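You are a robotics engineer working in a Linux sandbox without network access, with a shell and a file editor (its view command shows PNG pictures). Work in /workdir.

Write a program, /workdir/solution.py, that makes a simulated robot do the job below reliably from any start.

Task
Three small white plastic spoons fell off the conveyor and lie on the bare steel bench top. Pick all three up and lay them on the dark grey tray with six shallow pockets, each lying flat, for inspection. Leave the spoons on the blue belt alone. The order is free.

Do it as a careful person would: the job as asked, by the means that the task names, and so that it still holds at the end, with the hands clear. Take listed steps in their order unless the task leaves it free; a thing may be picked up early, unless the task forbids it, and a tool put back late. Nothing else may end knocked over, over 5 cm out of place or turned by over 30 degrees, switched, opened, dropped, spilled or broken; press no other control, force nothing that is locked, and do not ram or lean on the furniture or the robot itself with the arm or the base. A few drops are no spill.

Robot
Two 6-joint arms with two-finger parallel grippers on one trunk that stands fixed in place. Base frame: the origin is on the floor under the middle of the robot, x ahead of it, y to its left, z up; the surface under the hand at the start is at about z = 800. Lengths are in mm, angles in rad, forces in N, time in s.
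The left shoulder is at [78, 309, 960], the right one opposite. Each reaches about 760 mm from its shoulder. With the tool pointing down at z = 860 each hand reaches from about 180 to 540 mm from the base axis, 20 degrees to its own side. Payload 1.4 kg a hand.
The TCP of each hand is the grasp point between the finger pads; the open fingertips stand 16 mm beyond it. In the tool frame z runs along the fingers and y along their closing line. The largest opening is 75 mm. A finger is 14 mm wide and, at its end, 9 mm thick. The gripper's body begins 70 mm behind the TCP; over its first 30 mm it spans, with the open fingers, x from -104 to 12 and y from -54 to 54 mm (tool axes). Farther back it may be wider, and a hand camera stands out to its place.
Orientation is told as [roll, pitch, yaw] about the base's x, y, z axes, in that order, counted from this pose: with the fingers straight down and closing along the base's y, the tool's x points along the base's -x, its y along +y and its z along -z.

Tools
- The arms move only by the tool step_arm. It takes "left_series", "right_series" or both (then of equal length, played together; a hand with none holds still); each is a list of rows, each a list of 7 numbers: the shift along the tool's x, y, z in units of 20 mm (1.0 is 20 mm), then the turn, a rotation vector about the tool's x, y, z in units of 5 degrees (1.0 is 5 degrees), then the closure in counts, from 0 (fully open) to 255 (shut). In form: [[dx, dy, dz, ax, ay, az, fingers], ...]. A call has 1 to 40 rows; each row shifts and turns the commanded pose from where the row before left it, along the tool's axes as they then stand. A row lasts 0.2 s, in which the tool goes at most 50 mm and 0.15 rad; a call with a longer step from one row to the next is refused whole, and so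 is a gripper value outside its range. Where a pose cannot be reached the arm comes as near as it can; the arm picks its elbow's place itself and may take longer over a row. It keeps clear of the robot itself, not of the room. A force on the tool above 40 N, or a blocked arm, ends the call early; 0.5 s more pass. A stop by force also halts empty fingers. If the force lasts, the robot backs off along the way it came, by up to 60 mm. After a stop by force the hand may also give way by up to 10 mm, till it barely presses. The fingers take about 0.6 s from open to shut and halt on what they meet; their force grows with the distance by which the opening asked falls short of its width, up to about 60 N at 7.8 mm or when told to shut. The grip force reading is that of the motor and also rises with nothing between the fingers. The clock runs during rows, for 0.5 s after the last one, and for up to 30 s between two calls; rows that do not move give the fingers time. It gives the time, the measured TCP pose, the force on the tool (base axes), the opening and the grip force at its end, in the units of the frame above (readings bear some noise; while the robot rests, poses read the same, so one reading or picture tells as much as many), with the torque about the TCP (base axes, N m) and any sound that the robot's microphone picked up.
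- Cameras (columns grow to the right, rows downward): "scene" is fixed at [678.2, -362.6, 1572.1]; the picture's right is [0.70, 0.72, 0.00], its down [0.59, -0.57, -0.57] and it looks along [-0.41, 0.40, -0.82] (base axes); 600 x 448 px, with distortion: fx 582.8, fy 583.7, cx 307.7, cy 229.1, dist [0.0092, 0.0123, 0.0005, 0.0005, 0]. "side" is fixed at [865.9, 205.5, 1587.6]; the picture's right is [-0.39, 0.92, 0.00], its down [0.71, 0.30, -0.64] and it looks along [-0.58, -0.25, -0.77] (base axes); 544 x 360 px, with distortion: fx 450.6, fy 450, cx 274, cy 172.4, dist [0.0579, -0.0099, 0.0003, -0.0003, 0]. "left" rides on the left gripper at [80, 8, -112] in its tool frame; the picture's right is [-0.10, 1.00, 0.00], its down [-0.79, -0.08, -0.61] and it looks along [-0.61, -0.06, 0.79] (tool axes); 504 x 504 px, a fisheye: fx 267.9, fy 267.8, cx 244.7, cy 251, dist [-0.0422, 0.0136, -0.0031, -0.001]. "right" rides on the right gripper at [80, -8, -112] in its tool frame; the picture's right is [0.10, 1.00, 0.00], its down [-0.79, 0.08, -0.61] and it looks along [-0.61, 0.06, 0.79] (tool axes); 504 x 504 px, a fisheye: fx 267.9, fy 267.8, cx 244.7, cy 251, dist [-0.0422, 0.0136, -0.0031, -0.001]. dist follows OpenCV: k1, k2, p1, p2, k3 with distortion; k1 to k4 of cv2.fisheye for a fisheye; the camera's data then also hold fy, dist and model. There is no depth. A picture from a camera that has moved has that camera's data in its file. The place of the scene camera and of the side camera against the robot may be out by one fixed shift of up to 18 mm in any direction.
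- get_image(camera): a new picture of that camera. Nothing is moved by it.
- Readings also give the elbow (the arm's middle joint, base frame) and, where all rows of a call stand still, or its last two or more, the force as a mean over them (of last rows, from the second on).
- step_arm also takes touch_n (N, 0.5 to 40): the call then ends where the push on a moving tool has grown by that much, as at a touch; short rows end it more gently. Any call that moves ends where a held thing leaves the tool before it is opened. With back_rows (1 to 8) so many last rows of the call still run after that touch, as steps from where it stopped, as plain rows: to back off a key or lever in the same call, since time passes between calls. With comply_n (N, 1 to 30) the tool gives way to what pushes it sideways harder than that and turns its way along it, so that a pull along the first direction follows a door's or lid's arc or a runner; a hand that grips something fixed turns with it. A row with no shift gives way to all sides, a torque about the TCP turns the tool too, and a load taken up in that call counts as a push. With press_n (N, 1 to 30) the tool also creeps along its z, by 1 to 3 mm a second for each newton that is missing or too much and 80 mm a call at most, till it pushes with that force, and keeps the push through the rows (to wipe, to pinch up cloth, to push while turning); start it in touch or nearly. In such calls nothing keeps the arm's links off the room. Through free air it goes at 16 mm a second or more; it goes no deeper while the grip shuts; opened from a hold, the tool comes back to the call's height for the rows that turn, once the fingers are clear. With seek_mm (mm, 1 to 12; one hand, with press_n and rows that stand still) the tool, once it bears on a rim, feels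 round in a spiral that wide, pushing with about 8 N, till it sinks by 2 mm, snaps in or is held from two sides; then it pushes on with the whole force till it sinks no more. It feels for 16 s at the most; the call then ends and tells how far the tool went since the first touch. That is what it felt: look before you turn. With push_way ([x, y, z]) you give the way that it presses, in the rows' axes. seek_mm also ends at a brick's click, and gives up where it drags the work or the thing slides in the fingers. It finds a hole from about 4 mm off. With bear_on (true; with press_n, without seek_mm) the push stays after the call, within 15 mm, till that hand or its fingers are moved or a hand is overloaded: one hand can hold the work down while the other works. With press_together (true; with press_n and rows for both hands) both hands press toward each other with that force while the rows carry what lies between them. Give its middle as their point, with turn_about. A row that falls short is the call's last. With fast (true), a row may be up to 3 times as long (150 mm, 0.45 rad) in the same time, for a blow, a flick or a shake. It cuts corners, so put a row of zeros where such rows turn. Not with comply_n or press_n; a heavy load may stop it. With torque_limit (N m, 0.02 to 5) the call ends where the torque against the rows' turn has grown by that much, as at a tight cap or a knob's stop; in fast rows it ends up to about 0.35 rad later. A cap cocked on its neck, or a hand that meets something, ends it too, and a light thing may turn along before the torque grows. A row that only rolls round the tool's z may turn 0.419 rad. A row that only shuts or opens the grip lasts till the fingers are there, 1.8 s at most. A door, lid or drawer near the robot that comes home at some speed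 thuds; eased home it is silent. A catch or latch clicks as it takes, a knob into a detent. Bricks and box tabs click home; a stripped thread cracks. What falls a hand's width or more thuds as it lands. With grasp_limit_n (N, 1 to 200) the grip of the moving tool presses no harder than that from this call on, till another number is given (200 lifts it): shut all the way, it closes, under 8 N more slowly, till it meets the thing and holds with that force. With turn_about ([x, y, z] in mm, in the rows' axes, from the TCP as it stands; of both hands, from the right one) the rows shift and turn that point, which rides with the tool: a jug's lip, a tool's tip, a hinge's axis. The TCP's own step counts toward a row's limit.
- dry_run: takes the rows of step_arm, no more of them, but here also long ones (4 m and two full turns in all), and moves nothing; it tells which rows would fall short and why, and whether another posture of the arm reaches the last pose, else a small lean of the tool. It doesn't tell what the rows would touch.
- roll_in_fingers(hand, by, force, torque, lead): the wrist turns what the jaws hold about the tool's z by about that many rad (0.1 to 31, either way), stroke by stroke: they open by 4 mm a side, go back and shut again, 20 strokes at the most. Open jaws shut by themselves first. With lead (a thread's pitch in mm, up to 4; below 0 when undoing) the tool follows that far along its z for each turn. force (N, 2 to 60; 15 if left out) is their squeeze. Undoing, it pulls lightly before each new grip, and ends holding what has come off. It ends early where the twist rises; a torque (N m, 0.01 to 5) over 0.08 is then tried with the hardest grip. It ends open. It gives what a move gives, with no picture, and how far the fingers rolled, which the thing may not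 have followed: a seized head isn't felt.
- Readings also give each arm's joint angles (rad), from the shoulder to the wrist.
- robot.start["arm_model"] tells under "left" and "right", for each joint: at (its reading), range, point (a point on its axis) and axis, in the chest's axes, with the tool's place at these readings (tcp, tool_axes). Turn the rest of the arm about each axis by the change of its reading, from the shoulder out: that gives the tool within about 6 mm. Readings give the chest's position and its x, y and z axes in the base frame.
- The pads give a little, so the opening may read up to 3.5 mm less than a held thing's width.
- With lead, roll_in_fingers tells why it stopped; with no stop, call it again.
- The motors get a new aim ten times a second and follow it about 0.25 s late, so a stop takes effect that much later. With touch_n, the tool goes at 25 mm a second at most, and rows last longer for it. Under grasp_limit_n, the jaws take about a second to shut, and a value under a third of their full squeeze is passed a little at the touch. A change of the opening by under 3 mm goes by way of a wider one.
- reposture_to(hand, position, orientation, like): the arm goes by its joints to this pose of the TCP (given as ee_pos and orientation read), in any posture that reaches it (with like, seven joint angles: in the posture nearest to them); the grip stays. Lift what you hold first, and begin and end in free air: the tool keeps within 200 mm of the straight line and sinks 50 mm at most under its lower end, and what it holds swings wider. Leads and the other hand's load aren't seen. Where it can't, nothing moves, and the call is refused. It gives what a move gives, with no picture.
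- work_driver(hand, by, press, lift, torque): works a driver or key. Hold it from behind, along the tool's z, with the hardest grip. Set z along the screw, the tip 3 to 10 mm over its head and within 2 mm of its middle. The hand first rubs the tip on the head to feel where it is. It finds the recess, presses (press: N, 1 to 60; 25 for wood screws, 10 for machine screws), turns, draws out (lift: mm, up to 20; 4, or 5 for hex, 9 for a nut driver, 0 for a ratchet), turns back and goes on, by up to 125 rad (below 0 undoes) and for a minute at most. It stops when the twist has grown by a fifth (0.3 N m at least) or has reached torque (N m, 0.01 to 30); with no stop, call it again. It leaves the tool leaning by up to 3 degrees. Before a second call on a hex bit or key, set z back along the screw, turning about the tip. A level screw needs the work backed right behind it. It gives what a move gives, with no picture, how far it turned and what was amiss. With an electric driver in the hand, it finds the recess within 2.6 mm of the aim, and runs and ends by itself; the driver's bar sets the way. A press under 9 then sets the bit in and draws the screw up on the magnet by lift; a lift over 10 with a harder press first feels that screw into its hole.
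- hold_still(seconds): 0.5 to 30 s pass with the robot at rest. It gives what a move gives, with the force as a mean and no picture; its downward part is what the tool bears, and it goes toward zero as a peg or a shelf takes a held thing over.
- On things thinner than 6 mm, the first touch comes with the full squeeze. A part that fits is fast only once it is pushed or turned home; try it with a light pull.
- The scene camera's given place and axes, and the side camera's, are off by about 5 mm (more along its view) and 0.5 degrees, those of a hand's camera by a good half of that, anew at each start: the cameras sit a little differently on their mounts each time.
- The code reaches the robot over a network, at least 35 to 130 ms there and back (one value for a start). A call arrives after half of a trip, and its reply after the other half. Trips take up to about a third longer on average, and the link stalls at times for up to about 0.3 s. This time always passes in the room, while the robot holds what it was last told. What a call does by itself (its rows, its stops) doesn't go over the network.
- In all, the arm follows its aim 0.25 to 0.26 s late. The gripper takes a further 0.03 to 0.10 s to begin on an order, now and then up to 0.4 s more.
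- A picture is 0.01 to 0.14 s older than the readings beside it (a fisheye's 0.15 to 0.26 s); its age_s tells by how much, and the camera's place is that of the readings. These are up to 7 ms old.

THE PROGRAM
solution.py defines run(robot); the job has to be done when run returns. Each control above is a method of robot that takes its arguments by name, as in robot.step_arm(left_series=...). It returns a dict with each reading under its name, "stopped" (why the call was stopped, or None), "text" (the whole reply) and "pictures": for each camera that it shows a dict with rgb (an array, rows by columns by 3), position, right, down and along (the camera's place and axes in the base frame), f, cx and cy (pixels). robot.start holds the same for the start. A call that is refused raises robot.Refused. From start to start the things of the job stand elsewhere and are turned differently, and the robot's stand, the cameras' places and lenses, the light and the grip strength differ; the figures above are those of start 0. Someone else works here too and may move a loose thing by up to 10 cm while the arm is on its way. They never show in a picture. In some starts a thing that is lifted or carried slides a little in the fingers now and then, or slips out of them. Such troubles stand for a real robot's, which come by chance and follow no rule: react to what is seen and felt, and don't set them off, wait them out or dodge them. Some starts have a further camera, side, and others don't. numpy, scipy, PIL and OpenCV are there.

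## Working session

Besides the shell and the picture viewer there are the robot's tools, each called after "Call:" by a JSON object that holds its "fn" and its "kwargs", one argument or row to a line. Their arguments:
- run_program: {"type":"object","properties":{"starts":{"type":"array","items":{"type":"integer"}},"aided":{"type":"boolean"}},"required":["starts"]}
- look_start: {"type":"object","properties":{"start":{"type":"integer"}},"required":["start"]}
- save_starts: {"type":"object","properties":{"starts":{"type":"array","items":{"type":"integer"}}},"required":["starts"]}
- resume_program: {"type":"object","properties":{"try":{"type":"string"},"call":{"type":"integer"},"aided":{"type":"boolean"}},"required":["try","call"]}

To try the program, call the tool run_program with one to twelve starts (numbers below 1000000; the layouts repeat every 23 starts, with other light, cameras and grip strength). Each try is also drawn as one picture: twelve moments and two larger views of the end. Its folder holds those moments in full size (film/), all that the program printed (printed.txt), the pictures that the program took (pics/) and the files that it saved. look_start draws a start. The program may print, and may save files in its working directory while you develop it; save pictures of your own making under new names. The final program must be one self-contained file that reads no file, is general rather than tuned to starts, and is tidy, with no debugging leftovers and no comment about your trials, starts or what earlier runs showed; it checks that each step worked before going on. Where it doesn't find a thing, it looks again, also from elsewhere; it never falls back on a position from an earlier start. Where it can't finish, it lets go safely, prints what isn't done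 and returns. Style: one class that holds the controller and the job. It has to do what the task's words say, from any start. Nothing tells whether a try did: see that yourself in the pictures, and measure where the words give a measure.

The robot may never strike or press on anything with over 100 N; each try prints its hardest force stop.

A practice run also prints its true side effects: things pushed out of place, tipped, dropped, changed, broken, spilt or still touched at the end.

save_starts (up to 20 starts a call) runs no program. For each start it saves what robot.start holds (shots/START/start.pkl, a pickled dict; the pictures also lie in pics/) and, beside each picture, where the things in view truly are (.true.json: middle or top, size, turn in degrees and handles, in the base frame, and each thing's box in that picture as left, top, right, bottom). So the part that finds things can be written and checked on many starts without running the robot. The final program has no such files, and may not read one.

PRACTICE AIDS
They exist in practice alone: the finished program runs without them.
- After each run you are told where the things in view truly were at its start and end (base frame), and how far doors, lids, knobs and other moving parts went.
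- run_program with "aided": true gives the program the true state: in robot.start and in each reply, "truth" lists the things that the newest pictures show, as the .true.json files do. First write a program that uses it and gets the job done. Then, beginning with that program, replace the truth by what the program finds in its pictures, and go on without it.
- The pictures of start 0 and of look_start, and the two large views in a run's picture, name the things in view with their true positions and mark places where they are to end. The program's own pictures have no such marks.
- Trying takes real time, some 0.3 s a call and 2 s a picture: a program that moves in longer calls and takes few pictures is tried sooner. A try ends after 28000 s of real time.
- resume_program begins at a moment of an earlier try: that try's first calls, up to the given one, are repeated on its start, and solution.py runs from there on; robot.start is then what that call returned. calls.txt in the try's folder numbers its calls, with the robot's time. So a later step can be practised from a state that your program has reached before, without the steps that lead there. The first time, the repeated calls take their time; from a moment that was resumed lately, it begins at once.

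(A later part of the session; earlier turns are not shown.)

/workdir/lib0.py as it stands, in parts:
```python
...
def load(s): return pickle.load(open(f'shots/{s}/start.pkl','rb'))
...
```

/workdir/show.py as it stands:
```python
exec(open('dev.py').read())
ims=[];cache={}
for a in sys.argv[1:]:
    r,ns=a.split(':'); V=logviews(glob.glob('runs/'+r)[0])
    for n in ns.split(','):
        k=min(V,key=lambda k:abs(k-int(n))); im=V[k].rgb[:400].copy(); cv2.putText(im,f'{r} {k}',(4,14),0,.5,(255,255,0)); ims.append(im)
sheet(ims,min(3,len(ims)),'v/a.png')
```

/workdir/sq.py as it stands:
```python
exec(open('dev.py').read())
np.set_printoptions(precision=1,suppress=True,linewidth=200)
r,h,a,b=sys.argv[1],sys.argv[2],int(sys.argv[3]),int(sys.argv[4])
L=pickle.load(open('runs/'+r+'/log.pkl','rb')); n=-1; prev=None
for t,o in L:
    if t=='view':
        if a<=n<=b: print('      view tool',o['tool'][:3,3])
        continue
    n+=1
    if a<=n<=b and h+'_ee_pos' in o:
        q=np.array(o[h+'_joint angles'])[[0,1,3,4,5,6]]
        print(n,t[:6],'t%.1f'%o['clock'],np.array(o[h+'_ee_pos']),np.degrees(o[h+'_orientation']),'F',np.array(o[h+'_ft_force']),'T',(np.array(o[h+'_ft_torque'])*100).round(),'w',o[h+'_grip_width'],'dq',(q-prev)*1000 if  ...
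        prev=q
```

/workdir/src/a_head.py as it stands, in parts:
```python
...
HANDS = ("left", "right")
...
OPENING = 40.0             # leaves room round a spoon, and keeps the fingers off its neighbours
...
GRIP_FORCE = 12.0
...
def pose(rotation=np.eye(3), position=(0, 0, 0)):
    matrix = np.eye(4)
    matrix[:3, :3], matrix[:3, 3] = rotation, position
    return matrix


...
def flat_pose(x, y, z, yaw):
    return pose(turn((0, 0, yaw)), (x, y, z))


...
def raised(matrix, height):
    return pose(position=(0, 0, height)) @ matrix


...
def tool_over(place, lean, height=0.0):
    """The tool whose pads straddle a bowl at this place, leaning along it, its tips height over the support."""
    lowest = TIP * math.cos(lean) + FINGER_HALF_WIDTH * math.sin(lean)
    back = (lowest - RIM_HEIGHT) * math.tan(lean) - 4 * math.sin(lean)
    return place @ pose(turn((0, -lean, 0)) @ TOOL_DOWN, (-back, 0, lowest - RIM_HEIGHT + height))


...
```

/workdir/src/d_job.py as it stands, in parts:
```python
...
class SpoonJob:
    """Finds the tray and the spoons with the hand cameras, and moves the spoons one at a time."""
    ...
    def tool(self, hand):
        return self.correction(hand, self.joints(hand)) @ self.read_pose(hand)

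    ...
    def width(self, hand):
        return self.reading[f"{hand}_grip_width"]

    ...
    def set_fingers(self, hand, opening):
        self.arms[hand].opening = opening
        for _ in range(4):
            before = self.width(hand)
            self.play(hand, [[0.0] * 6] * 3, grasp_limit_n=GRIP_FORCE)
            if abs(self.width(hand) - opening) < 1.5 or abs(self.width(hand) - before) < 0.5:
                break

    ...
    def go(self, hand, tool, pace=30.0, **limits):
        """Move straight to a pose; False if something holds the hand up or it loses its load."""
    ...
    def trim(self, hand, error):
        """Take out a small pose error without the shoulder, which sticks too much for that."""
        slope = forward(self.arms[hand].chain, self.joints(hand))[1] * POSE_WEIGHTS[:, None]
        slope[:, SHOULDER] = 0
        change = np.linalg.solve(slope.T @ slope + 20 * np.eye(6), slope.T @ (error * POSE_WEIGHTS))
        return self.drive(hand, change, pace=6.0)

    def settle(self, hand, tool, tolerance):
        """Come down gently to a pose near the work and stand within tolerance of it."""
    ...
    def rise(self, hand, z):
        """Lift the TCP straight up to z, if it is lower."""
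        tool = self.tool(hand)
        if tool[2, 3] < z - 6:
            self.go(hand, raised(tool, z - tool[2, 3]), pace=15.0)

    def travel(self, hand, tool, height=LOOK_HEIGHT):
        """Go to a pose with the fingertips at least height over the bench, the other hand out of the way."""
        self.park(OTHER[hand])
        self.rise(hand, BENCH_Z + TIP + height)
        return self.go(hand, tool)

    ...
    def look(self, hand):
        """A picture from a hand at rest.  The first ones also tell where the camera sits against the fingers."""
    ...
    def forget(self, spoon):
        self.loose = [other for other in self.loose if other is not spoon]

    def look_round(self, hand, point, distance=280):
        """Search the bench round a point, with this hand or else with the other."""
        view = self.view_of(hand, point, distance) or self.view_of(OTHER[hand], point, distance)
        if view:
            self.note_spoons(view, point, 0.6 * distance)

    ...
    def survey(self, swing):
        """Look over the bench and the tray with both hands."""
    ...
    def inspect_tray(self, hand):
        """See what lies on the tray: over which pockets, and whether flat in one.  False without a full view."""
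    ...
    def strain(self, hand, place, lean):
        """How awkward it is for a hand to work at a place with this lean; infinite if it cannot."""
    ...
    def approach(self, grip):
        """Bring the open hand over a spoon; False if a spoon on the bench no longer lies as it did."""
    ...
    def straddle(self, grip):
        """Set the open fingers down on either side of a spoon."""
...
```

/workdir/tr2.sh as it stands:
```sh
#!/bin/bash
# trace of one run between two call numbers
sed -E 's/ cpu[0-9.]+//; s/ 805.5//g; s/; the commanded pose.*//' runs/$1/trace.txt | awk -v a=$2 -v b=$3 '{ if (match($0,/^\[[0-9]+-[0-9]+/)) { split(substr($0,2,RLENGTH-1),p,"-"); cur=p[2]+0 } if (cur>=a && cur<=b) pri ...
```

Call:
{"fn": "run_program", "kwargs": {
  "starts": [36,33,26,30,31],
  "aided": true
}}

```text
start 36: the program ran to its end; ended at 486 s after 332 calls; force stops 0; side effects: none; picture: runs/016_start36/film.png
truly, at the start (base frame, mm): plastic spoon middle [317.0, 291.0, 803.0], turned -99.0 degrees; sample tray middle [342.0, 67.0, 805.0], turned 157.0 degrees; plastic spoon middle [340.0, -209.0, 803.0], turned 59.0 degrees; plastic spoon middle [285.0, -120.0, 803.0], turned -132.0 degrees; sample cup middle [521.0, 400.0, 828.0], turned -90.0 degrees; catch tray middle [654.0, -71.0, 825.0], turned -90.0 degrees; scrap cup middle [575.0, -385.0, 828.0], turned -90.0 degrees; measuring wheel middle [715.0, 94.0, 932.0], turned to -0.0 degrees (shut 0.0, open 360.0); tare key middle [508.0, 507.0, 836.0], slid to -0.0 (shut 0.0, open 2.0); encoder arm middle [731.0, 131.0, 929.0], turned to -0.0 degrees (shut 0.0, open 100.0); tub lid middle [646.0, 405.0, 856.0], turned -90.0 degrees; batch tub middle [646.0, 405.0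, 829.0], turned -90.0 degrees
truly, at the end (base frame, mm): plastic spoon middle [327.0, 115.0, 808.0], turned 156.0 degrees; sample tray middle [342.0, 69.0, 805.0], turned 157.0 degrees; plastic spoon middle [362.0, 19.0, 808.0], turned 157.0 degrees; plastic spoon middle [390.0, 90.0, 808.0], turned -26.0 degrees; sample cup middle [521.0, 400.0, 828.0], turned -90.0 degrees; tare key middle [508.0, 507.0, 836.0], slid to -0.0 (shut 0.0, open 2.0); scrap cup middle [575.0, -385.0, 828.0], turned -90.0 degrees; start button middle [572.0, -505.0, 874.0], slid to -0.0 (shut 0.0, open 4.0); tub lid middle [646.0, 405.0, 856.0], turned -90.0 degrees; stop button middle [572.0, -575.0, 874.0], slid to -0.0 (shut 0.0, open 4.0); bench scale middle [576.0, 550.0, 821.0], turned -90.0 degrees; batch tub middle [646.0, 405.0, 829.0], turned -90.0 degrees; speed dial middle [645.0, -505.0, 883.0], turned to 0.0 degrees (shut 0.0, open 120.0)
truly, parts that move: measuring wheel turns from 0 (shut) to 360 (open) degrees: -0 at the start, -0 to -0 on the way, -0 at the end; tare key slides from 0 (shut) to 2 (open) mm: -0 at the start, -0 to -0 on the way, -0 at the end; encoder arm turns from 0 (shut) to 100 (open) degrees: -0 at the start, -0 to -0 on the way, -0 at the end; start button slides from 0 (shut) to 4 (open) mm: -0 at the start, -0 to -0 on the way, -0 at the end; stop button slides from 0 (shut) to 4 (open) mm: -0 at the start, -0 to -0 on the way, -0 at the end; speed dial turns from 0 (shut) to 120 (open) degrees: 0 at the start, 0 to 0 on the way, 0 at the end; direction switch turns from 0 (shut) to 60 (open) degrees: 0 at the start, 0 to 0 on the way, 0 at the end; main switch turns from 0 (shut) to 90 (open) degrees: 90 at the start, 90 to 90 on the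 way, 90 at the end
Done: all three spoons lie flat in pockets of the tray.

start 33: the program ran to its end; ended at 932 s after 577 calls; force stops 1, the hardest at 40 N; side effects: none; picture: runs/016_start33/film.png
truly, at the start (base frame, mm): plastic spoon middle [422.0, 236.0, 803.0], turned 69.0 degrees; sample tray middle [363.0, 57.0, 805.0], turned 172.0 degrees; plastic spoon middle [358.0, -78.0, 803.0], turned 90.0 degrees; plastic spoon middle [343.0, -238.0, 803.0], turned 87.0 degrees; sample cup middle [512.0, 350.0, 828.0], turned -90.0 degrees; tare key middle [499.0, 457.0, 836.0], slid to -0.0 (shut 0.0, open 2.0); tub lid middle [637.0, 355.0, 856.0], turned -90.0 degrees; batch tub middle [637.0, 355.0, 829.0], turned -90.0 degrees; catch tray middle [654.0, -121.0, 825.0], turned -90.0 degrees; measuring wheel middle [715.0, 44.0, 932.0], turned to -0.0 degrees (shut 0.0, open 360.0); encoder arm middle [731.0, 81.0, 929.0], turned to -0.0 degrees (shut 0.0, open 100.0); bench scale middle [567.0, 500.0, 821.0], turned -90.0 degrees; scrap cup middle [575.0, -435.0, 828.0], turned -90.0 degrees
truly, at the end (base frame, mm): plastic spoon middle [333.0, 98.0, 808.0], turned -13.0 degrees; sample tray middle [362.0, 57.0, 805.0], turned 172.0 degrees; plastic spoon middle [375.0, -78.0, 803.0], turned 166.0 degrees; plastic spoon middle [404.0, 49.0, 808.0], turned -8.0 degrees; sample cup middle [512.0, 350.0, 828.0], turned -90.0 degrees; tare key middle [499.0, 457.0, 836.0], slid to -0.0 (shut 0.0, open 2.0); scrap cup middle [575.0, -435.0, 828.0], turned -90.0 degrees; start button middle [572.0, -555.0, 874.0], slid to -0.0 (shut 0.0, open 4.0); bench scale middle [567.0, 500.0, 821.0], turned -90.0 degrees;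 tub lid middle [637.0, 355.0, 856.0], turned -90.0 degrees; batch tub middle [637.0, 355.0, 829.0], turned -90.0 degrees
truly, parts that move: tare key slides from 0 (shut) to 2 (open) mm: -0 at the start, -0 to -0 on the way, -0 at the end; measuring wheel turns from 0 (shut) to 360 (open) degrees: -0 at the start, -0 to -0 on the way, -0 at the end; encoder arm turns from 0 (shut) to 100 (open) degrees: -0 at the start, -0 to -0 on the way, -0 at the end; start button slides from 0 (shut) to 4 (open) mm: -0 at the start, -0 to -0 on the way, -0 at the end; speed dial turns from 0 (shut) to 120 (open) degrees: 0 at the start, 0 to 0 on the way, 0 at the end; stop button slides from 0 (shut) to 4 (open) mm: -0 at the start, -0 to -0 on the way, -0 at the end
Not done: 2 of 3 spoons lie on the tray, 2 of them flat in a pocket.

start 26: the program ran to its end; ended at 383 s after 257 calls; force stops 0; side effects: none; picture: runs/016_start26/film.png
truly, at the start (base frame, mm): plastic spoon middle [272.0, 61.0, 803.0], turned -67.0 degrees; sample tray middle [331.0, -84.0, 805.0], turned -173.0 degrees; plastic spoon middle [333.0, -265.0, 803.0], turned -106.0 degrees; plastic spoon middle [262.0, -317.0, 803.0], turned 1.0 degrees; scrap cup middle [525.0, -485.0, 828.0], turned -90.0 degrees; measuring wheel middle [665.0, -6.0, 932.0], turned to -0.0 degrees (shut 0.0, open 360.0); sample cup middle [440.0, 300.0, 828.0], turned -90.0 degrees; catch tray middle [604.0, -171.0, 825.0], turned -90.0 degrees; encoder arm middle [681.0, 32.0, 929.0], turned to -0.0 degrees (shut 0.0, open 100.0); start button middle [522.0, -605.0, 874.0], slid to -0.0 (shut 0.0, open 4.0)
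truly, at the end (base frame, mm): plastic spoon middle [374.0, -118.0, 808.0], turned 3.0 degrees; sample tray middle [331.0, -85.0, 805.0], turned -173.0 degrees; plastic spoon middle [368.0, -82.0, 808.0], turned -163.0 degrees; plastic spoon middle [357.0, -46.0, 808.0], turned 9.0 degrees; tare key middle [427.0, 407.0, 836.0], slid to -0.0 (shut 0.0, open 2.0); sample cup middle [440.0, 300.0, 828.0], turned -90.0 degrees; bench scale middle [495.0, 450.0, 821.0], turned -90.0 degrees; scrap cup middle [525.0, -485.0, 828.0], turned -90.0 degrees; tub lid middle [565.0, 305.0, 856.0], turned -90.0 degrees; batch tub middle [565.0, 305.0, 829.0], turned -90.0 degrees; start button middle [522.0, -605.0, 874.0], slid to -0.0 (shut 0.0, open 4.0); batch card middle [445.0, 625.0, 801.0], turned -86.0 degrees; catch tray middle [604.0, -171.0, 825.0], turned -90.0 degrees; scorched spoon middle [614.0, -506.0, 807.0], turned 86.0 degrees; speed dial middle [595.0, -605.0, 883.0], turned to 0.0 degrees (shut 0.0, open 120.0); inspection dish middle [645.0, -475.0, 808.0], turned -90.0 degrees
truly, parts that move: measuring wheel turns from 0 (shut) to 360 (open) degrees: -0 at the start, -0 to -0 on the way, -0 at the end; encoder arm turns from 0 (shut) to 100 (open) degrees: -0 at the start, -0 to -0 on the way, -0 at the end; start button slides from 0 (shut) to 4 (open) mm: -0 at the start, -0 to -0 on the way, -0 at the end; tare key slides from 0 (shut) to 2 (open) mm: -0 at the start, -0 to -0 on the way, -0 at the end; stop button slides from 0 (shut) to 4 (open) mm: -0 at the start, -0 to -0 on the way, -0 at the end; speed dial turns from 0 (shut) to 120 (open) degrees: 0 at the start, 0 to 0 on the way, 0 at the end
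Done: all three spoons lie flat in pockets of the tray.

start 30: the program ran to its end; ended at 1126 s after 691 calls; force stops 0; side effects: none; picture: runs/016_start30/film.png
truly, at the start (base frame, mm): plastic spoon middle [383.0, 197.0, 803.0], turned -5.0 degrees; sample tray middle [416.0, -67.0, 805.0], turned -13.0 degrees; plastic spoon middle [481.0, -236.0, 803.0], turned -109.0 degrees; plastic spoon middle [279.0, -71.0, 803.0], turned -65.0 degrees; sample cup middle [491.0, 300.0, 828.0], turned -90.0 degrees; tare key middle [478.0, 407.0, 836.0], slid to -0.0 (shut 0.0, open 2.0); tub lid middle [616.0, 305.0, 856.0], turned -90.0 degrees; catch tray middle [654.0, -171.0, 825.0], turned -90.0 degrees; batch tub middle [616.0, 305.0, 829.0], turned -90.0 degrees
truly, at the end (base frame, mm): plastic spoon middle [390.0, -31.0, 808.0], turned -5.0 degrees; sample tray middle [420.0, -74.0, 805.0], turned -7.0 degrees; plastic spoon middle [387.0, -69.0, 808.0], turned 172.0 degrees; plastic spoon middle [319.0, -149.0, 803.0], turned -89.0 degrees; tare key middle [478.0, 407.0, 836.0], slid to -0.0 (shut 0.0, open 2.0); sample cup middle [491.0, 300.0, 828.0], turned -90.0 degrees; bench scale middle [546.0, 450.0, 821.0], turned -90.0 degrees; tub lid middle [616.0, 305.0, 856.0], turned -90.0 degrees; scrap cup middle [575.0, -485.0, 828.0], turned -90.0 degrees; batch tub middle [616.0, 305.0, 829.0], turned -90.0 degrees; batch card middle [496.0, 625.0, 801.0], turned -86.0 degrees; start button middle [572.0, -605.0, 874.0], slid to -0.0 (shut 0.0, open 4.0)
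truly, parts that move: tare key slides from 0 (shut) to 2 (open) mm: -0 at the start, -0 to -0 on the way, -0 at the end; start button slides from 0 (shut) to 4 (open) mm: -0 at the start, -0 to -0 on the way, -0 at the end; encoder arm turns from 0 (shut) to 100 (open) degrees: -0 at the start, -0 to -0 on the way, -0 at the end; measuring wheel turns from 0 (shut) to 360 (open) degrees: -0 at the start, -0 to -0 on the way, -0 at the end; pressure knob turns from 0 (shut) to 180 (open) degrees: 180 at the start, 180 to 180 on the way, 180 at the end
Not done: 2 of 3 spoons lie on the tray, 2 of them flat in a pocket.

start 31: the program ran to its end; ended at 766 s after 415 calls; force stops 0; side effects: none; picture: runs/016_start31/film.png
truly, at the start (base frame, mm): plastic spoon middle [414.0, 90.0, 803.0], turned -123.0 degrees; sample tray middle [269.0, 64.0, 805.0], turned 77.0 degrees; plastic spoon middle [470.0, -67.0, 803.0], turned 92.0 degrees; plastic spoon middle [341.0, -268.0, 803.0], turned 109.0 degrees; sample cup middle [497.0, 350.0, 828.0], turned -90.0 degrees; measuring wheel middle [665.0, 44.0, 932.0], turned to -0.0 degrees (shut 0.0, open 360.0); tare key middle [484.0, 457.0, 836.0], slid to -0.0 (shut 0.0, open 2.0); encoder arm middle [681.0, 81.0, 929.0], turned to -0.0 degrees (shut 0.0, open 100.0); catch tray middle [604.0, -121.0, 825.0], turned -90.0 degrees; tub lid middle [622.0, 355.0, 856.0], turned -90.0 degrees; scrap cup middle [525.0, -435.0, 828.0], turned -90.0 degrees; batch tub middle [622.0, 355.0, 829.0], turned -90.0 degrees
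truly, at the end (base frame, mm): plastic spoon middle [352.0, 41.0, 813.0], turned -60.0 degrees; sample tray middle [284.0, 56.0, 805.0], turned 77.0 degrees; plastic spoon middle [312.0, 18.0, 808.0], turned -99.0 degrees; plastic spoon middle [291.0, 85.0, 811.0], turned 52.0 degrees; sample cup middle [497.0, 350.0, 828.0], turned -90.0 degrees; tare key middle [484.0, 457.0, 836.0], slid to -0.0 (shut 0.0, open 2.0); scrap cup middle [525.0, -435.0, 828.0], turned -90.0 degrees; start button middle [522.0, -555.0, 874.0], slid to -0.0 (shut 0.0, open 4.0); bench scale middle [552.0, 500.0, 821.0], turned -90.0 degrees; tub lid middle [622.0, 355.0, 856.0], turned -90.0 degrees; batch tub middle [622.0, 355.0, 829.0], turned -90.0 degrees; stop button middle [522.0, -625.0, 874.0], slid to -0.0 (shut 0.0, open 4.0); speed dial middle [595.0, -555.0, 883.0], turned to 0.0 degrees (shut 0.0, open 120.0); inspection dish middle [645.0, -425.0, 808.0], turned -90.0 degrees
truly, parts that move: measuring wheel turns from 0 (shut) to 360 (open) degrees: -0 at the start, -0 to -0 on the way, -0 at the end; tare key slides from 0 (shut) to 2 (open) mm: -0 at the start, -0 to -0 on the way, -0 at the end; encoder arm turns from 0 (shut) to 100 (open) degrees: -0 at the start, -0 to -0 on the way, -0 at the end; start button slides from 0 (shut) to 4 (open) mm: -0 at the start, -0 to -0 on the way, -0 at the end; stop button slides from 0 (shut) to 4 (open) mm: -0 at the start, -0 to -0 on the way, -0 at the end; speed dial turns from 0 (shut) to 120 (open) degrees: 0 at the start, 0 to 0 on the way, 0 at the end
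Not done: 2 of 3 spoons lie on the tray, 2 of them flat in a pocket.
```

```bash
cd /workdir && python tt.py 016_start{33,30} | cut -c1-120
```

```text
== runs/016_start33
[0-43 t50] survey (437 238 68)0.64/0 (365 -74 89)0.74/0 (348 -234 86)0.66/0 (454 50 -99)0.30/0F
[43-46 t83] laid   TRUE 
[46-46 t83] plan left (437 238 68) turned -0 lean 0 cost 0.36
DROPPED  [ 16.21 -50.47]
[73-76 t129] laid [3](13 -51 -0 -108)ASKEW0.64  TRUE  (17 -48 814 y-107 t0)
[76-94 t153] slide left (367 108 815 64) -> (347 97 817 -9)
[94-98 t158] laid [3](23 -46 -0 179)ASKEW0.87  TRUE  (29 -47 809 y178 t12)
[98-119 t185] slide left (355 106 814 -7) -> (347 99 816 -8)
[119-123 t189] laid [3]  TRUE 
[123-123 t189] plan right (348 -234 86) turned -0 lean 0 cost 0.29
DROPPED  [-31.94  18.55]
[153-156 t241] laid [1] [3]  TRUE 
[156-156 t241] plan right (366 -75 88) turned -0 lean 0 cost 0.20
   STOP 176 stopped in row 3 (right hand): the held thing left the tool
[175-176 t267] go FAILED right (361 46 846 43) [-4 92 -7.2] [ -1   2 -36.6] deg
[183-187 t282] laid [1] [3]  TRUE 
[187-187 t282] plan right (374 -78 158) turned 180 lean 0 cost 0.24
   STOP 204 stopped in row 3 (right hand): the held thing left the tool
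[187-205 t309] pick none
[209-209 t314] plan right (374 -77 805 159) turned 180 lean 0 cost 0.23
[209-230 t346] pick none
[235-235 t352] plan left (370 -81 805 159) turned 180 lean 14 cost 0.79
   STOP 267 stopped in row 2 (left hand): the held thing left the tool
[235-268 t396] pick none
[274-274 t402] plan left (372 -82 811 159) turned 180 lean 14 cost 0.79
[274-309 t446] pick none
[314-314 t450] plan right (372 -84 811 155) turned -160 lean 0 cost 2.17
   STOP 332 stopped in row 3 (right hand): the held thing left the tool
[314-333 t483] pick none
[352-389 t577] survey (457 66 -98)0.31/1F (373 -85 172)0.65/5F (292 75 -96)0.30/0F
[389-392 t609] laid [1] [3]  TRUE 
[392-392 t609] plan right (373 -85 172) turned -160 lean 0 cost 2.13
[392-412 t636] pick none
[417-417 t642] plan left (373 -85 -168) turned 160 lean 14 cost 2.82
[417-457 t689] pick none
[473-511 t774] survey (457 66 -98)0.31/1F (374 -85 811 -169)0.73/7F (284 23 -98)0.31/1F (675 -387 -32)0.32/0 (
[511-514 t807] laid [1] [3]  TRUE 
[514-514 t807] plan right (374 -85 811 -169) turned 160 lean 0 cost 2.18
   STOP 532 stopped in row 1 (right hand): the force on the tool passed its limit at 40 N (the readings are fr
[532-532 t834] bumped BUMP [-2.0, -1.2, 1.9] [-0.02, 0.02, -0.1]
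[514-534 t836] pick none
[539-539 t843] plan left (375 -85 805 176) turned 20 lean 0 cost 2.74
[539-555 t877] pick none
Not done: 2 of 3 spoons lie on the tray, 2 of them flat in a pocket.
== runs/016_start30
[0-41 t51] survey (392 203 -5)0.82/0 (521 425 -37)0.32/0 (290 -71 -65)0.74/0 (490 -235 -109)0.77/0 (355 -9 -10
[41-44 t84] laid   TRUE 
[44-44 t84] plan right (490 -235 -109) turned -0 lean 0 cost 0.74
[44-47 t97] pick none
[52-52 t106] plan left (392 203 -5) turned 0 lean 7 cost 0.56
DROPPED  [ 43.09 -56.85]
[81-84 t160] laid [3](34 -48 -0 -111)ASKEW0.66  TRUE  (-38 45 814 y70 t0)
[84-109 t196] slide right (396 -2 814 56) -> (402 -19 816 -12)
[109-113 t200] laid [3](33 -50 -0 -132)ASKEW0.58  TRUE  (-37 45 814 y51 t0)
[113-137 t233] slide left (398 -9 815 39) -> (401 -18 817 -12)
[137-141 t238] laid [3](31 -46 -0 -164)ASKEW0.81  TRUE  (-37 46 809 y14 t17)
[141-162 t273] slide right (400 -9 815 3) -> (401 -17 817 -12)
[162-166 t277] laid [3]  TRUE 
[166-166 t277] plan right (531 -311 -99) turned 180 lean 0 cost 0.51
DROPPED  [ 21.62 -21.  ]
[194-197 t324] laid [3] [1 3 4](19 -17 -0 -34)ASKEW0.61  TRUE  (-17 13 814 y143 t0)
[197-215 t351] slide right (407 -39 814 132) -> (383 -53 816 168)
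[215-219 t355] laid [4](31 -2 -0 5)ASKEW0.80 [3]  TRUE  (-27 1 810 y-178 t10)
[219-241 t383] slide right (386 -54 814 177) -> (379 -56 816 168)
[241-245 t387] laid [4] [3]  TRUE 
[245-245 t387] plan right (288 -74 -65) turned 180 lean 0 cost 0.42
   STOP 264 stopped in row 13 (right hand): the held thing left the tool
[263-264 t417] go FAILED right (427 -17 839 -62) [79 25 -6.1] [  3   4 -99.7] deg
[270-273 t430] laid [4] [3]  TRUE  (-94 14 803 y-83 t180)
[273-273 t430] plan right (329 -36 -94) turned 90 lean 0 open 66 cost 6.57 RELAY
[273-293 t459] pick none
[297-297 t465] plan right (328 -34 807 -93) turned 90 lean 0 open 66 cost 6.57 RELAY
[297-319 t497] pick none
[323-323 t502] plan left (328 -40 807 -94) turned 90 lean 0 open 66 cost 6.58 RELAY
[323-345 t538] pick none
[349-349 t543] plan left (325 -44 808 -96) turned 90 lean 0 open 66 cost 6.58 RELAY
   STOP 383 stopped in row 3 (left hand): the held thing left the tool
[349-386 t590] pick none
[390-390 t595] plan right (326 -48 808 -96) turned 90 lean 0 open 66 cost 6.58 RELAY
[390-410 t628] pick none
[430-466 t720] survey (521 413 -76)0.34/1 (328 -53 -97)0.63/5F (331 -22 82)0.31/1F (610 398 1)0.36/1F (670 399
[466-469 t752] laid [4] [3]  TRUE  (-91 -5 803 y-84 t180)
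[469-469 t752] plan none
[469-494 t792] slide right (328 -57 -98) -> (328 -73 -97)
[498-501 t803] laid [4] [3]  TRUE  (-89 -23 803 y-86 t180)
[501-501 t803] plan left (327 -76 -98) turned 90 lean 0 open 66 cost 6.58 RELAY
[501-522 t836] pick none
[530-569 t912] survey (522 421 -37)0.38/1 (325 -78 808 -101)0.69/7F (588 405 179)0.37/1F (670 399 -0)0.33/1F (
[569-572 t946] laid [4] [3]  TRUE  (-90 -27 803 y-86 t180)
[572-572 t946] plan none
[572-596 t984] slide right (327 -79 -97) -> (325 -153 808 -101)
[600-604 t996] laid [4] [3]  TRUE 
[604-604 t996] plan right (329 -150 -90) turned 180 lean 0 cost 0.35
   STOP 623 stopped in row 2 (right hand): the held thing left the tool
[604-624 t1024] pick none
[628-628 t1030] plan right (318 -153 -89) turned 180 lean 0 cost 0.35
[628-646 t1060] pick none
[650-650 t1065] plan right (333 -152 -87) turned 0 lean 0 cost 0.68
[650-685 t1112] pick none
Not done: 2 of 3 spoons lie on the tray, 2 of them flat in a pocket.
```

```bash
cd /workdir && python tt.py 016_start{31,36,26} | grep -v "plan [lr]" | cut -c1-130
```

```text
== runs/016_start31
[0-42 t56] survey (407 85 -124)0.68/0 (328 -265 108)0.72/0 (462 -65 90)0.70/0 (180 -6 159)0.37/0
[42-45 t88] laid   TRUE 
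DROPPED  [ -6.36 -58.31]
[72-75 t136] laid   TRUE  (0 -58 814 y-129 t0)
[75-83 t153] pick none
   STOP 110 stopped in row 14 (right hand): the held thing left the tool
[109-110 t194] go FAILED right (258 120 842 10) [-10  30   3.8] [ 0  0 -5.9] deg
[116-119 t207] laid [3 4](28 -5 -0 -60)FASKEW0.84  TRUE  (0 -59 814 y-129 t0) (23 -2 814 y-59 t180)
[119-147 t242] slide left (273 86 815 19) -> (273 105 817 76)
[147-151 t246] laid [4]F  TRUE  (0 -59 814 y-129 t0) (28 -2 811 y-32 t169)
DROPPED  [-21.84 -51.32]
[180-184 t295] laid [4] [0](-20 -50 -0 -123)ASKEW0.61  TRUE  (2 -60 814 y-127 t0) (-20 -46 814 y-119 t2) (29 -1 811 y-27 t168)
[184-201 t321] slide right (305 31 814 -43) -> (290 16 816 -104)
[201-205 t326] laid [0] [4]  TRUE  (2 -60 814 y-127 t0) (-31 -36 808 y-176 t1) (30 -0 811 y-25 t168)
[205-208 t337] pick none
[212-212 t343] plan none
[212-236 t378] slide right (322 51 -58) -> (360 42 -58)
[241-244 t389] laid [0] [4]  TRUE  (1 -70 813 y-137 t72) (-31 -36 808 y-176 t1) (30 -0 811 y-25 t167)
[260-302 t486] survey (349 34 -65)0.35/0F (514 -187 -88)0.30/0F
[302-305 t518] laid [0] [4]  TRUE  (1 -70 813 y-137 t72) (-31 -36 808 y-176 t1) (30 -0 811 y-25 t167)
[313-352 t592] survey (341 21 74)0.37/0F (173 -248 -74)0.30/0 (644 -392 -97)0.35/0 (598 -387 -96)0.34/0 (505 -
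[352-355 t626] laid [0] [4]  TRUE  (1 -70 813 y-137 t72) (-31 -36 808 y-176 t1) (30 -0 811 y-25 t167)
[367-399 t703] survey (644 -392 -97)0.35/1 (598 -387 -96)0.34/1 (626 -344 79)0.32/1 (350 35 -65)0.36/0F (351 6
[399-402 t734] laid [0] [4]  TRUE  (1 -70 813 y-137 t72) (-31 -36 808 y-176 t1) (30 -0 811 y-25 t167)
Not done: 2 of 3 spoons lie on the tray, 2 of them flat in a pocket.
== runs/016_start36
[0-41 t49] survey (294 294 -98)0.63/0 (246 125 92)0.32/0F (269 -119 -131)0.66/0 (332 -199 60)0.56/0
[41-44 t82] laid   TRUE 
DROPPED  [ 18.86 -15.98]
[74-78 t134] laid [3 4](20 -27 -0 55)ASKEW0.64  TRUE  (18 -29 814 y59 t0)
[78-97 t160] slide left (318 103 814 -141) -> (302 124 816 158)
[97-101 t165] laid [3](31 -36 -0 0)ASKEW0.85  TRUE  (27 -35 810 y-1 t10)
[101-119 t190] slide left (309 121 814 150) -> (302 127 816 158)
[119-123 t195] laid [3](33 -37 -0 -1)ASKEW0.85  TRUE  (28 -36 810 y-1 t9)
[123-141 t219] slide left (308 122 814 150) -> (302 127 816 158)
[141-146 t226] laid [3]  TRUE 
   STOP 167 stopped in row 8 (right hand): the held thing left the tool
[166-167 t255] go FAILED right (305 128 849 -56) [-19 215  -2. ] [  1.    1.  -76.8] deg
[174-177 t270] laid [3]  TRUE 
[216-219 t326] laid [3]  TRUE 
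DROPPED  [-35.78  59.02]
[248-251 t373] laid [2](-37 60 -0 5)ASKEW0.62 [3]  TRUE  (-40 61 814 y6 t0)
[251-269 t399] slide right (338 8 814 162) -> (340 29 816 158)
[269-273 t402] laid [2](-36 47 -0 2)ASKEW0.78 [3]  TRUE  (-40 48 809 y2 t21)
[273-292 t426] slide right (340 15 815 163) -> (340 29 817 158)
[292-296 t429] laid [2] [3]  TRUE 
[327-331 t480] laid [3] [2] [0]  TRUE 
Done: all three spoons lie flat in pockets of the tray.
== runs/016_start26
[0-40 t51] survey (268 56 -68)0.71/0 (460 414 -37)0.32/0 (318 -273 -107)0.62/0 (252 -320 1)0.60/0 (166 -231 10
[40-43 t83] laid   TRUE 
DROPPED  [-35.86  11.62]
[70-74 t128] laid [1](-31 4 -0 13)ASKEW0.72  TRUE  (-36 4 809 y15 t8)
[74-92 t151] slide right (353 -85 815 -159) -> (353 -80 817 -174)
[92-96 t156] laid [1]  TRUE  (-37 3 808 y11 t4)
DROPPED  [-52  -73.32]
[129-133 t211] laid [1]  TRUE  (-49 -78 803 y-162 t0) (-37 3 808 y11 t4)
DROPPED  [-20.35 -54.28]
[160-163 t255] laid [0](-23 -42 -0 148)ASKEW0.79 [1]  TRUE  (-49 -78 803 y-162 t0) (-37 3 808 y11 t4) (-18 -43 811 y154 t13)
[163-180 t278] slide right (338 -39 814 -28) -> (359 -43 816 6)
[180-184 t282] laid [1] [0]  TRUE  (-49 -79 803 y-162 t0) (-37 2 808 y10 t2) (-31 -36 808 y-178 t2)
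[184-184 t282] plan none
[184-205 t314] slide left (366 -3 24) -> (391 23 23)
[209-212 t324] laid [0] [1]  TRUE  (-37 2 808 y10 t2) (-31 -36 808 y-178 t2)
[252-256 t378] laid [1] [2] [0]  TRUE  (-37 2 808 y10 t2) (-31 -36 808 y-178 t2)
Done: all three spoons lie flat in pockets of the tray.
```

```bash
cd /workdir && ./tr2.sh 016_start33 188 232 | cut -c1-130;  ./tr2.sh 016_start33 520 536 | cut -c1-130; python sq.py 016_start33 right 526 534 | cut -c1-120; python show.py 016_start33:192,202,226
```

```text
[190-192 t296] settle [-0.4  0.4  0.5] [-0.4  0.7  0.3] deg F [0.4, 0.3, 1.4]
     match 0.56 (374.5 -77.8 159) moved (-0.7 -0.9 0.0 1)
[194-201 t303] touch_down h 0.4 [-1.1  1.  -0.5] [-1.2  2.3  0.5] deg F [0.6, 1.2, 2.2]
     match 0.54 (374.6 -77.8 805.9 159) moved (-0.1 0.0 0.0 -0)
   STOP 204 stopped in row 3 (right hand): the held thing left the tool
[203-204 t307] set_fingers right 0 -> 0.0 f 0.0 at (374.4 -76.9 821.9 -22)
[204-205 t309] set_fingers right 40.0 -> 40.1 f 0.1 at (374.6 -76.4 822.2 -22)
[187-205 t309] pick none
[209-209 t314] plan right (374.6 -77.8 805.9 159) turned 180 lean 0 open 40 cost 0.23
[213-215 t331] settle [0.3 0.3 0.7] [-0.2  0.3  0.3] deg F [-3.8, -1.3, 1.3]
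     match 0.57 (370.4 -83.2 158) moved (0.0 -0.6 0.0 1)
[217-225 t338] touch_down h -0.1 [ 1.2 -0.3 -0. ] [-0.9  1.8 -0.1] deg F [-2.8, -1.4, 1.9]
     match 0.57 (370.0 -81.9 805.4 159) moved (0.8 -1.0 0.0 1)
[227-229 t344] set_fingers right 0 -> 8.6 f 7.1 at (370.0 -82.1 818.9 -22)
[229-230 t346] set_fingers right 40.0 -> 39.6 f 0.1 at (372.2 -81.3 817.3 -22)
[209-230 t346] pick none
[521-529 t830] touch_down h 0.2 [ 0.1 -0.1 -0.3] [-0.9  1.8  0.1] deg F [2.4, 0.3, 2.8]
     match 0.54 (375.8 -85.7 805.7 176) moved (-1.7 -1.3 0.0 -1)
   STOP 532 stopped in row 1 (right hand): the force on the tool passed its limit at 40 N (the readings are from after the stop)
[532-532 t834] bumped BUMP [-2.0, -1.2, 1.9] [-0.02, 0.02, -0.1]
[531-533 t835] set_fingers right 0 -> 0.1 f 0.1 at (374.1 -85.8 821.6 -23)
[533-534 t836] set_fingers right 40.0 -> 40.4 f 0.1 at (374.5 -85.3 821.9 -23)
[514-534 t836] pick none
526 hold_s t487.6 [369.5 -76.8 967.5] [ -1.4 -10.   34.7] F [ 0.6  0.1 -1.3] T [ 4. -1. -5.] w 40.1 dq 
      view tool [377.  -80.4 965.8]
528 step_a t493.7 [ 245.5 -328.7  993.1] [-0.8  0.1 -0.3] F [1.1 1.  0.3] T [-8. -3. -3.] w 40.1 dq [-750. -589.  588.  
530 step_a t496.9 [ 245.  -328.7  993.1] [-0.8  0.2 -0.3] F [ 1.2 -0.1  0.5] T [-5. -5. -3.] w 40.1 dq [0. 0. 0. 1. 0. 0
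532 hold_s t497.9 [ 245.  -328.4  993. ] [-0.8  0.2 -0.3] F [ 2.  -0.3  0.3] T [-7. -2.  0.] w 40.1 dq [0. 0. 0. 0. 0. 0
      view tool [317.3 -11.  910.6]
534 step_a t504.0 [ 244.9 -328.4  993. ] [-0.8  0.2 -0.3] F [1.8 0.7 0.7] T [-7. -6. -3.] w 40.1 dq [ 0. -1.  0.  0.  0.
```

View /workdir/v/a.png

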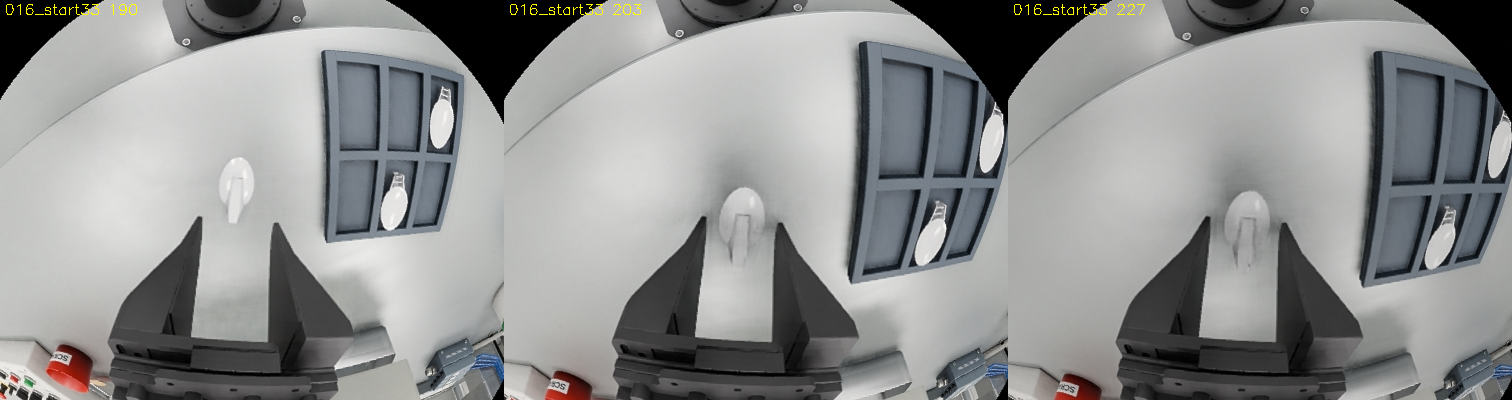

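```bash
cd /workdir && cat > mkresume.py <<'EOF'
import pickle,sys
S=pickle.load(open(f'runs/{sys.argv[1]}/log.pkl','rb'))[0][1]
extra={k:S[k] for k in ('arm_model','chest axes','chest position')}
src=''.join(open(f).read() for f in ['src/a_head.py','src/b_tray.py','src/c_spoon.py','src/d_job.py','src/z_dev.py']+sys.argv[2:])
src+=f'''

_EXTRA = {extra!r}
_run2 = run
class _R:
    def __init__(s, r):
        s._r = r; s.Refused = r.Refused; s.start = dict(r.hold_still(seconds=0.5)); s.start.update(_EXTRA)
    def __getattr__(s, n): return getattr(s._r, n)
def run(robot): _run2(_R(robot))
'''
open('solution.py','w').write(src)
EOF
cat > harness_flip.py <<'EOF'


# ======== practice harness: ways to take an upturned spoon
def _true_near(j, hand, p):
    t = [x for x in j.robot.get_image(camera=hand).get('truth', []) if x['name'] == 'plastic spoon']
    x = min(t, key=lambda x: math.dist(x['centre'][:2], p), default=None)
    return x and (x['centre'], x['yaw'], x['tilt'])
def _work(j):
    j.survey(0.0); j.checked = j.inspect_tray('right')
    for x, turned, force, press, lean in _VARIANTS:
        spoon = max(j.loose, key=lambda s: s.score)
        hand = min(HANDS, key=lambda h: j.strain(h, spoon.pose @ flat_pose(x, 0, 0, turned), lean))
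        st = j.strain(hand, spoon.pose @ flat_pose(x, 0, 0, turned), lean)
        if st == math.inf: print('EXP unreachable', x, turned); continue
        grip = SimpleNamespace(spoon=spoon, hand=hand, lean=lean, opening=OPENING, offset=flat_pose(x, 0, 0, turned))
        if not (j.approach(grip) and j.straddle(grip)): print('EXP no straddle', x, turned); j.look_round(hand, spoon.pose[:2, 3], 225); continue
        z0 = j.tool(hand)[2, 3]
        if press: j.trim(hand, np.array([0, 0, -press, 0, 0, 0]))
        global GRIP_FORCE; GRIP_FORCE = force
        j.set_fingers(hand, 0); w = j.width(hand); z1 = j.tool(hand)[2, 3]; f = j.reading[hand + '_grasp_force']
        t = j.tool(hand); j.rise(hand, 860); j.go(hand, pose(position=(0, -40, 0)) @ j.tool(hand)); j.go(hand, raised(t, 35)); j.look(hand)
        print('EXP', (x, round(turned), force, press, lean), 'flipped', spoon.flipped, 'width', w, f, 'then', j.width(hand), 'rose %.1f' % (z1 - z0), _true_near(j, hand, spoon.pose[:2, 3]))
        j.settle(hand, raised(t, 2), 1.5); j.set_fingers(hand, OPENING); j.rise(hand, 880)
        j.look_round(hand, spoon.pose[:2, 3], 225)
SpoonJob.work = _work
SpoonJob.holding = lambda j, h: False
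_P = math.pi
_VARIANTS = [(-28, _P, 12, 0, 0), (-28, _P, 5, 0, 0), (-24, _P, 12, 0, 0), (-31, _P, 12, 0, 0), (-20, _P, 12, 0, 0), (-10, _P, 5, 0, 0), (0, _P, 3, 2, 0), (-28, _P, 12, 0, 0.3), (-28, 0, 12, 0, 0)]
EOF
python mkresume.py 016_start33 harness_flip.py; sed -n '186,189p' runs/016_start33/calls.txt
```

```text
186 282.4 s hold_still
187 282.4 s get_image
188 290.0 s step_arm
189 291.1 s hold_still
```

Call:
{"fn": "resume_program", "kwargs": {
  "try": "016_start33",
  "call": 186,
  "aided": true
}}

```text
start 33: the program ran to its end; ended at 756 s after 345 calls; force stops 0; side effects: none; picture: runs/017_start33/film.png
truly, at the start (base frame, mm): plastic spoon middle [422.0, 236.0, 803.0], turned 69.0 degrees; sample tray middle [363.0, 57.0, 805.0], turned 172.0 degrees; plastic spoon middle [358.0, -78.0, 803.0], turned 90.0 degrees; plastic spoon middle [343.0, -238.0, 803.0], turned 87.0 degrees; sample cup middle [512.0, 350.0, 828.0], turned -90.0 degrees; tare key middle [499.0, 457.0, 836.0], slid to -0.0 (shut 0.0, open 2.0); tub lid middle [637.0, 355.0, 856.0], turned -90.0 degrees; batch tub middle [637.0, 355.0, 829.0], turned -90.0 degrees; catch tray middle [654.0, -121.0, 825.0], turned -90.0 degrees; measuring wheel middle [715.0, 44.0, 932.0], turned to -0.0 degrees (shut 0.0, open 360.0); encoder arm middle [731.0, 81.0, 929.0], turned to -0.0 degrees (shut 0.0, open 100.0); bench scale middle [567.0, 500.0, 821.0], turned -90.0 degrees; scrap cup middle [575.0, -435.0, 828.0], turned -90.0 degrees
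truly, at the end (base frame, mm): plastic spoon middle [331.0, 98.0, 808.0], turned -14.0 degrees; sample tray middle [363.0, 57.0, 805.0], turned 172.0 degrees; plastic spoon middle [306.0, -131.0, 803.0], turned -52.0 degrees; plastic spoon middle [398.0, 52.0, 808.0], turned -30.0 degrees; sample cup middle [512.0, 350.0, 828.0], turned -90.0 degrees; tare key middle [499.0, 457.0, 836.0], slid to -0.0 (shut 0.0, open 2.0); scrap cup middle [575.0, -435.0, 828.0], turned -90.0 degrees; bench scale middle [567.0, 500.0, 821.0], turned -90.0 degrees; start button middle [572.0, -555.0, 874.0], slid to -0.0 (shut 0.0, open 4.0); tub lid middle [637.0, 355.0, 856.0], turned -90.0 degrees; batch tub middle [637.0, 355.0, 829.0], turned -90.0 degrees
truly, parts that move: tare key slides from 0 (shut) to 2 (open) mm: -0 at the start, -0 to -0 on the way, -0 at the end; measuring wheel turns from 0 (shut) to 360 (open) degrees: -0 at the start, -0 to -0 on the way, -0 at the end; encoder arm turns from 0 (shut) to 100 (open) degrees: -0 at the start, -0 to -0 on the way, -0 at the end; start button slides from 0 (shut) to 4 (open) mm: -0 at the start, -0 to -0 on the way, -0 at the end; speed dial turns from 0 (shut) to 120 (open) degrees: 0 at the start, 0 to 0 on the way, 0 at the end; stop button slides from 0 (shut) to 4 (open) mm: -0 at the start, -0 to -0 on the way, -0 at the end
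Not done: 2 of 3 spoons lie on the tray, 2 of them flat in a pocket.
```

```bash
cd /workdir && grep -E "EXP|STOP" runs/017_start33/trace.txt | cut -c1-170
```

```text
EXP (-28, 3, 12, 0, 0) flipped False width 11.5 13.1 then 11.5 rose -0.5 ([333.0, -68.0, 837.0], 119.0, 1)
EXP (-28, 3, 5, 0, 0) flipped False width 11.9 7.5 then 12.5 rose -0.4 ([336.0, -66.0, 837.0], 124.0, 1)
EXP (-24, 3, 12, 0, 0) flipped False width 13.5 13.6 then 13.5 rose -0.8 ([339.0, -65.0, 837.0], 125.0, 1)
EXP (-31, 3, 12, 0, 0) flipped False width 9.7 13.9 then 9.7 rose -0.3 ([337.0, -65.0, 838.0], 130.0, 0)
EXP (-20, 3, 12, 0, 0) flipped False width 11.6 7.6 then 11.6 rose -0.5 ([335.0, -57.0, 839.0], 125.0, 1)
EXP (-10, 3, 5, 0, 0) flipped False width 24.3 7.3 then 24.3 rose -0.1 ([337.0, -53.0, 837.0], 124.0, 0)
   STOP 263 stopped in row 2 (right hand): the held thing left the tool; the commanded pose is now the measured one
EXP (0, 3, 3, 2, 0) flipped False width 25.2 7.2 then 0.7 rose -0.6 ([304.0, -129.0, 803.0], -52.0, 0)
EXP (-28, 3, 12, 0, 0.3) flipped False width 12.0 15.3 then 11.9 rose -0.3 ([303.0, -129.0, 837.0], -51.0, 1)
EXP (-28, 0, 12, 0, 0) flipped False width 12.7 9.4 then 12.4 rose -0.5 ([305.0, -130.0, 837.0], -52.0, 1)
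```

```bash
cd /workdir && python - <<'EOF'
s=open('harness_flip.py').read()
s=s.replace('''def _work(j):
''','''def _flip(j):
    rng = np.random.default_rng(1)
    for k in range(14):
        spoon = max(j.loose, key=lambda s: s.score)
        if spoon.flipped: return
        hand = 'right'
        turned = min((0, math.pi), key=lambda t: j.strain(hand, spoon.pose @ flat_pose(0, 0, 0, t), 0))
        grip = SimpleNamespace(spoon=spoon, hand=hand, lean=0, opening=OPENING, offset=flat_pose(0, 0, 0, turned))
        if j.approach(grip) and j.straddle(grip):
            j.set_fingers(hand, 0); j.forget(spoon)
            j.travel(hand, tool_over(flat_pose(430, -170, 805.5, 0.0), 0.3, 50), 35)
            j.go(hand, tool_over(flat_pose(430, -170, 805.5, 0.0), 1.0, rng.uniform(45, 65)))
            j.set_fingers(hand, OPENING)
            j.go(hand, tool_over(flat_pose(400, -170, 805.5, 0.0), 0.3, 90))
        j.look_round(hand, (410, -170))
        print('EXP drop', _true_near(j, hand, (410, -170)))
def _work(j):
''').replace('''        spoon = max(j.loose, key=lambda s: s.score)
        hand = min(HANDS''','''        _flip(j)
        spoon = max(j.loose, key=lambda s: s.score)
        hand = min(HANDS''')
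open('harness_flip.py','w').write(s)
EOF
python mkresume.py 016_start33 harness_flip.py
```

```text
(no output)
```

Call:
{"fn": "resume_program", "kwargs": {
  "try": "016_start33",
  "call": 186,
  "aided": true
}}

```text
start 33: the program ran to its end; ended at 509 s after 152 calls; force stops 0; side effects: none; picture: runs/018_start33/film.png
truly, at the start (base frame, mm): plastic spoon middle [422.0, 236.0, 803.0], turned 69.0 degrees; sample tray middle [363.0, 57.0, 805.0], turned 172.0 degrees; plastic spoon middle [358.0, -78.0, 803.0], turned 90.0 degrees; plastic spoon middle [343.0, -238.0, 803.0], turned 87.0 degrees; sample cup middle [512.0, 350.0, 828.0], turned -90.0 degrees; tare key middle [499.0, 457.0, 836.0], slid to -0.0 (shut 0.0, open 2.0); tub lid middle [637.0, 355.0, 856.0], turned -90.0 degrees; batch tub middle [637.0, 355.0, 829.0], turned -90.0 degrees; catch tray middle [654.0, -121.0, 825.0], turned -90.0 degrees; measuring wheel middle [715.0, 44.0, 932.0], turned to -0.0 degrees (shut 0.0, open 360.0); encoder arm middle [731.0, 81.0, 929.0], turned to -0.0 degrees (shut 0.0, open 100.0); bench scale middle [567.0, 500.0, 821.0], turned -90.0 degrees; scrap cup middle [575.0, -435.0, 828.0], turned -90.0 degrees
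truly, at the end (base frame, mm): plastic spoon middle [331.0, 98.0, 808.0], turned -14.0 degrees; sample tray middle [363.0, 57.0, 805.0], turned 172.0 degrees; plastic spoon middle [563.0, -128.0, 803.0], turned -68.0 degrees; plastic spoon middle [398.0, 52.0, 808.0], turned -30.0 degrees; sample cup middle [512.0, 350.0, 828.0], turned -90.0 degrees; tare key middle [499.0, 457.0, 836.0], slid to -0.0 (shut 0.0, open 2.0); scrap cup middle [575.0, -435.0, 828.0], turned -90.0 degrees; start button middle [572.0, -555.0, 874.0], slid to -0.0 (shut 0.0, open 4.0); bench scale middle [567.0, 500.0, 821.0], turned -90.0 degrees; tub lid middle [637.0, 355.0, 856.0], turned -90.0 degrees; batch tub middle [637.0, 355.0, 829.0], turned -90.0 degrees
truly, parts that move: tare key slides from 0 (shut) to 2 (open) mm: -0 at the start, -0 to -0 on the way, -0 at the end; measuring wheel turns from 0 (shut) to 360 (open) degrees: -0 at the start, -0 to -0 on the way, -0 at the end; encoder arm turns from 0 (shut) to 100 (open) degrees: -0 at the start, -0 to -0 on the way, -0 at the end; start button slides from 0 (shut) to 4 (open) mm: -0 at the start, -0 to -0 on the way, -0 at the end; speed dial turns from 0 (shut) to 120 (open) degrees: 0 at the start, 0 to 0 on the way, 0 at the end; stop button slides from 0 (shut) to 4 (open) mm: -0 at the start, -0 to -0 on the way, -0 at the end
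Not done: 2 of 3 spoons lie on the tray, 2 of them flat in a pocket.
```

```bash
cd /workdir && grep -E "EXP|STOP" runs/018_start33/trace.txt | cut -c1-150
```

```text
EXP drop ([490.0, -163.0, 803.0], 36.0, 0)
EXP drop ([509.0, -138.0, 803.0], 4.0, 180)
EXP drop ([509.0, -138.0, 803.0], 4.0, 180)
EXP unreachable -28 3.141592653589793
EXP unreachable -28 3.141592653589793
EXP unreachable -24 3.141592653589793
EXP unreachable -31 3.141592653589793
EXP unreachable -20 3.141592653589793
EXP unreachable -10 3.141592653589793
EXP unreachable 0 3.141592653589793
EXP unreachable -28 3.141592653589793
   STOP 135 stopped in row 3 (right hand): the held thing left the tool; the commanded pose is now the measured one
EXP (-28, 0, 12, 0, 0) flipped True width 0.2 17.8 then 0.2 rose 0.5 ([563.0, -128.0, 803.0], -68.0, 0)
```

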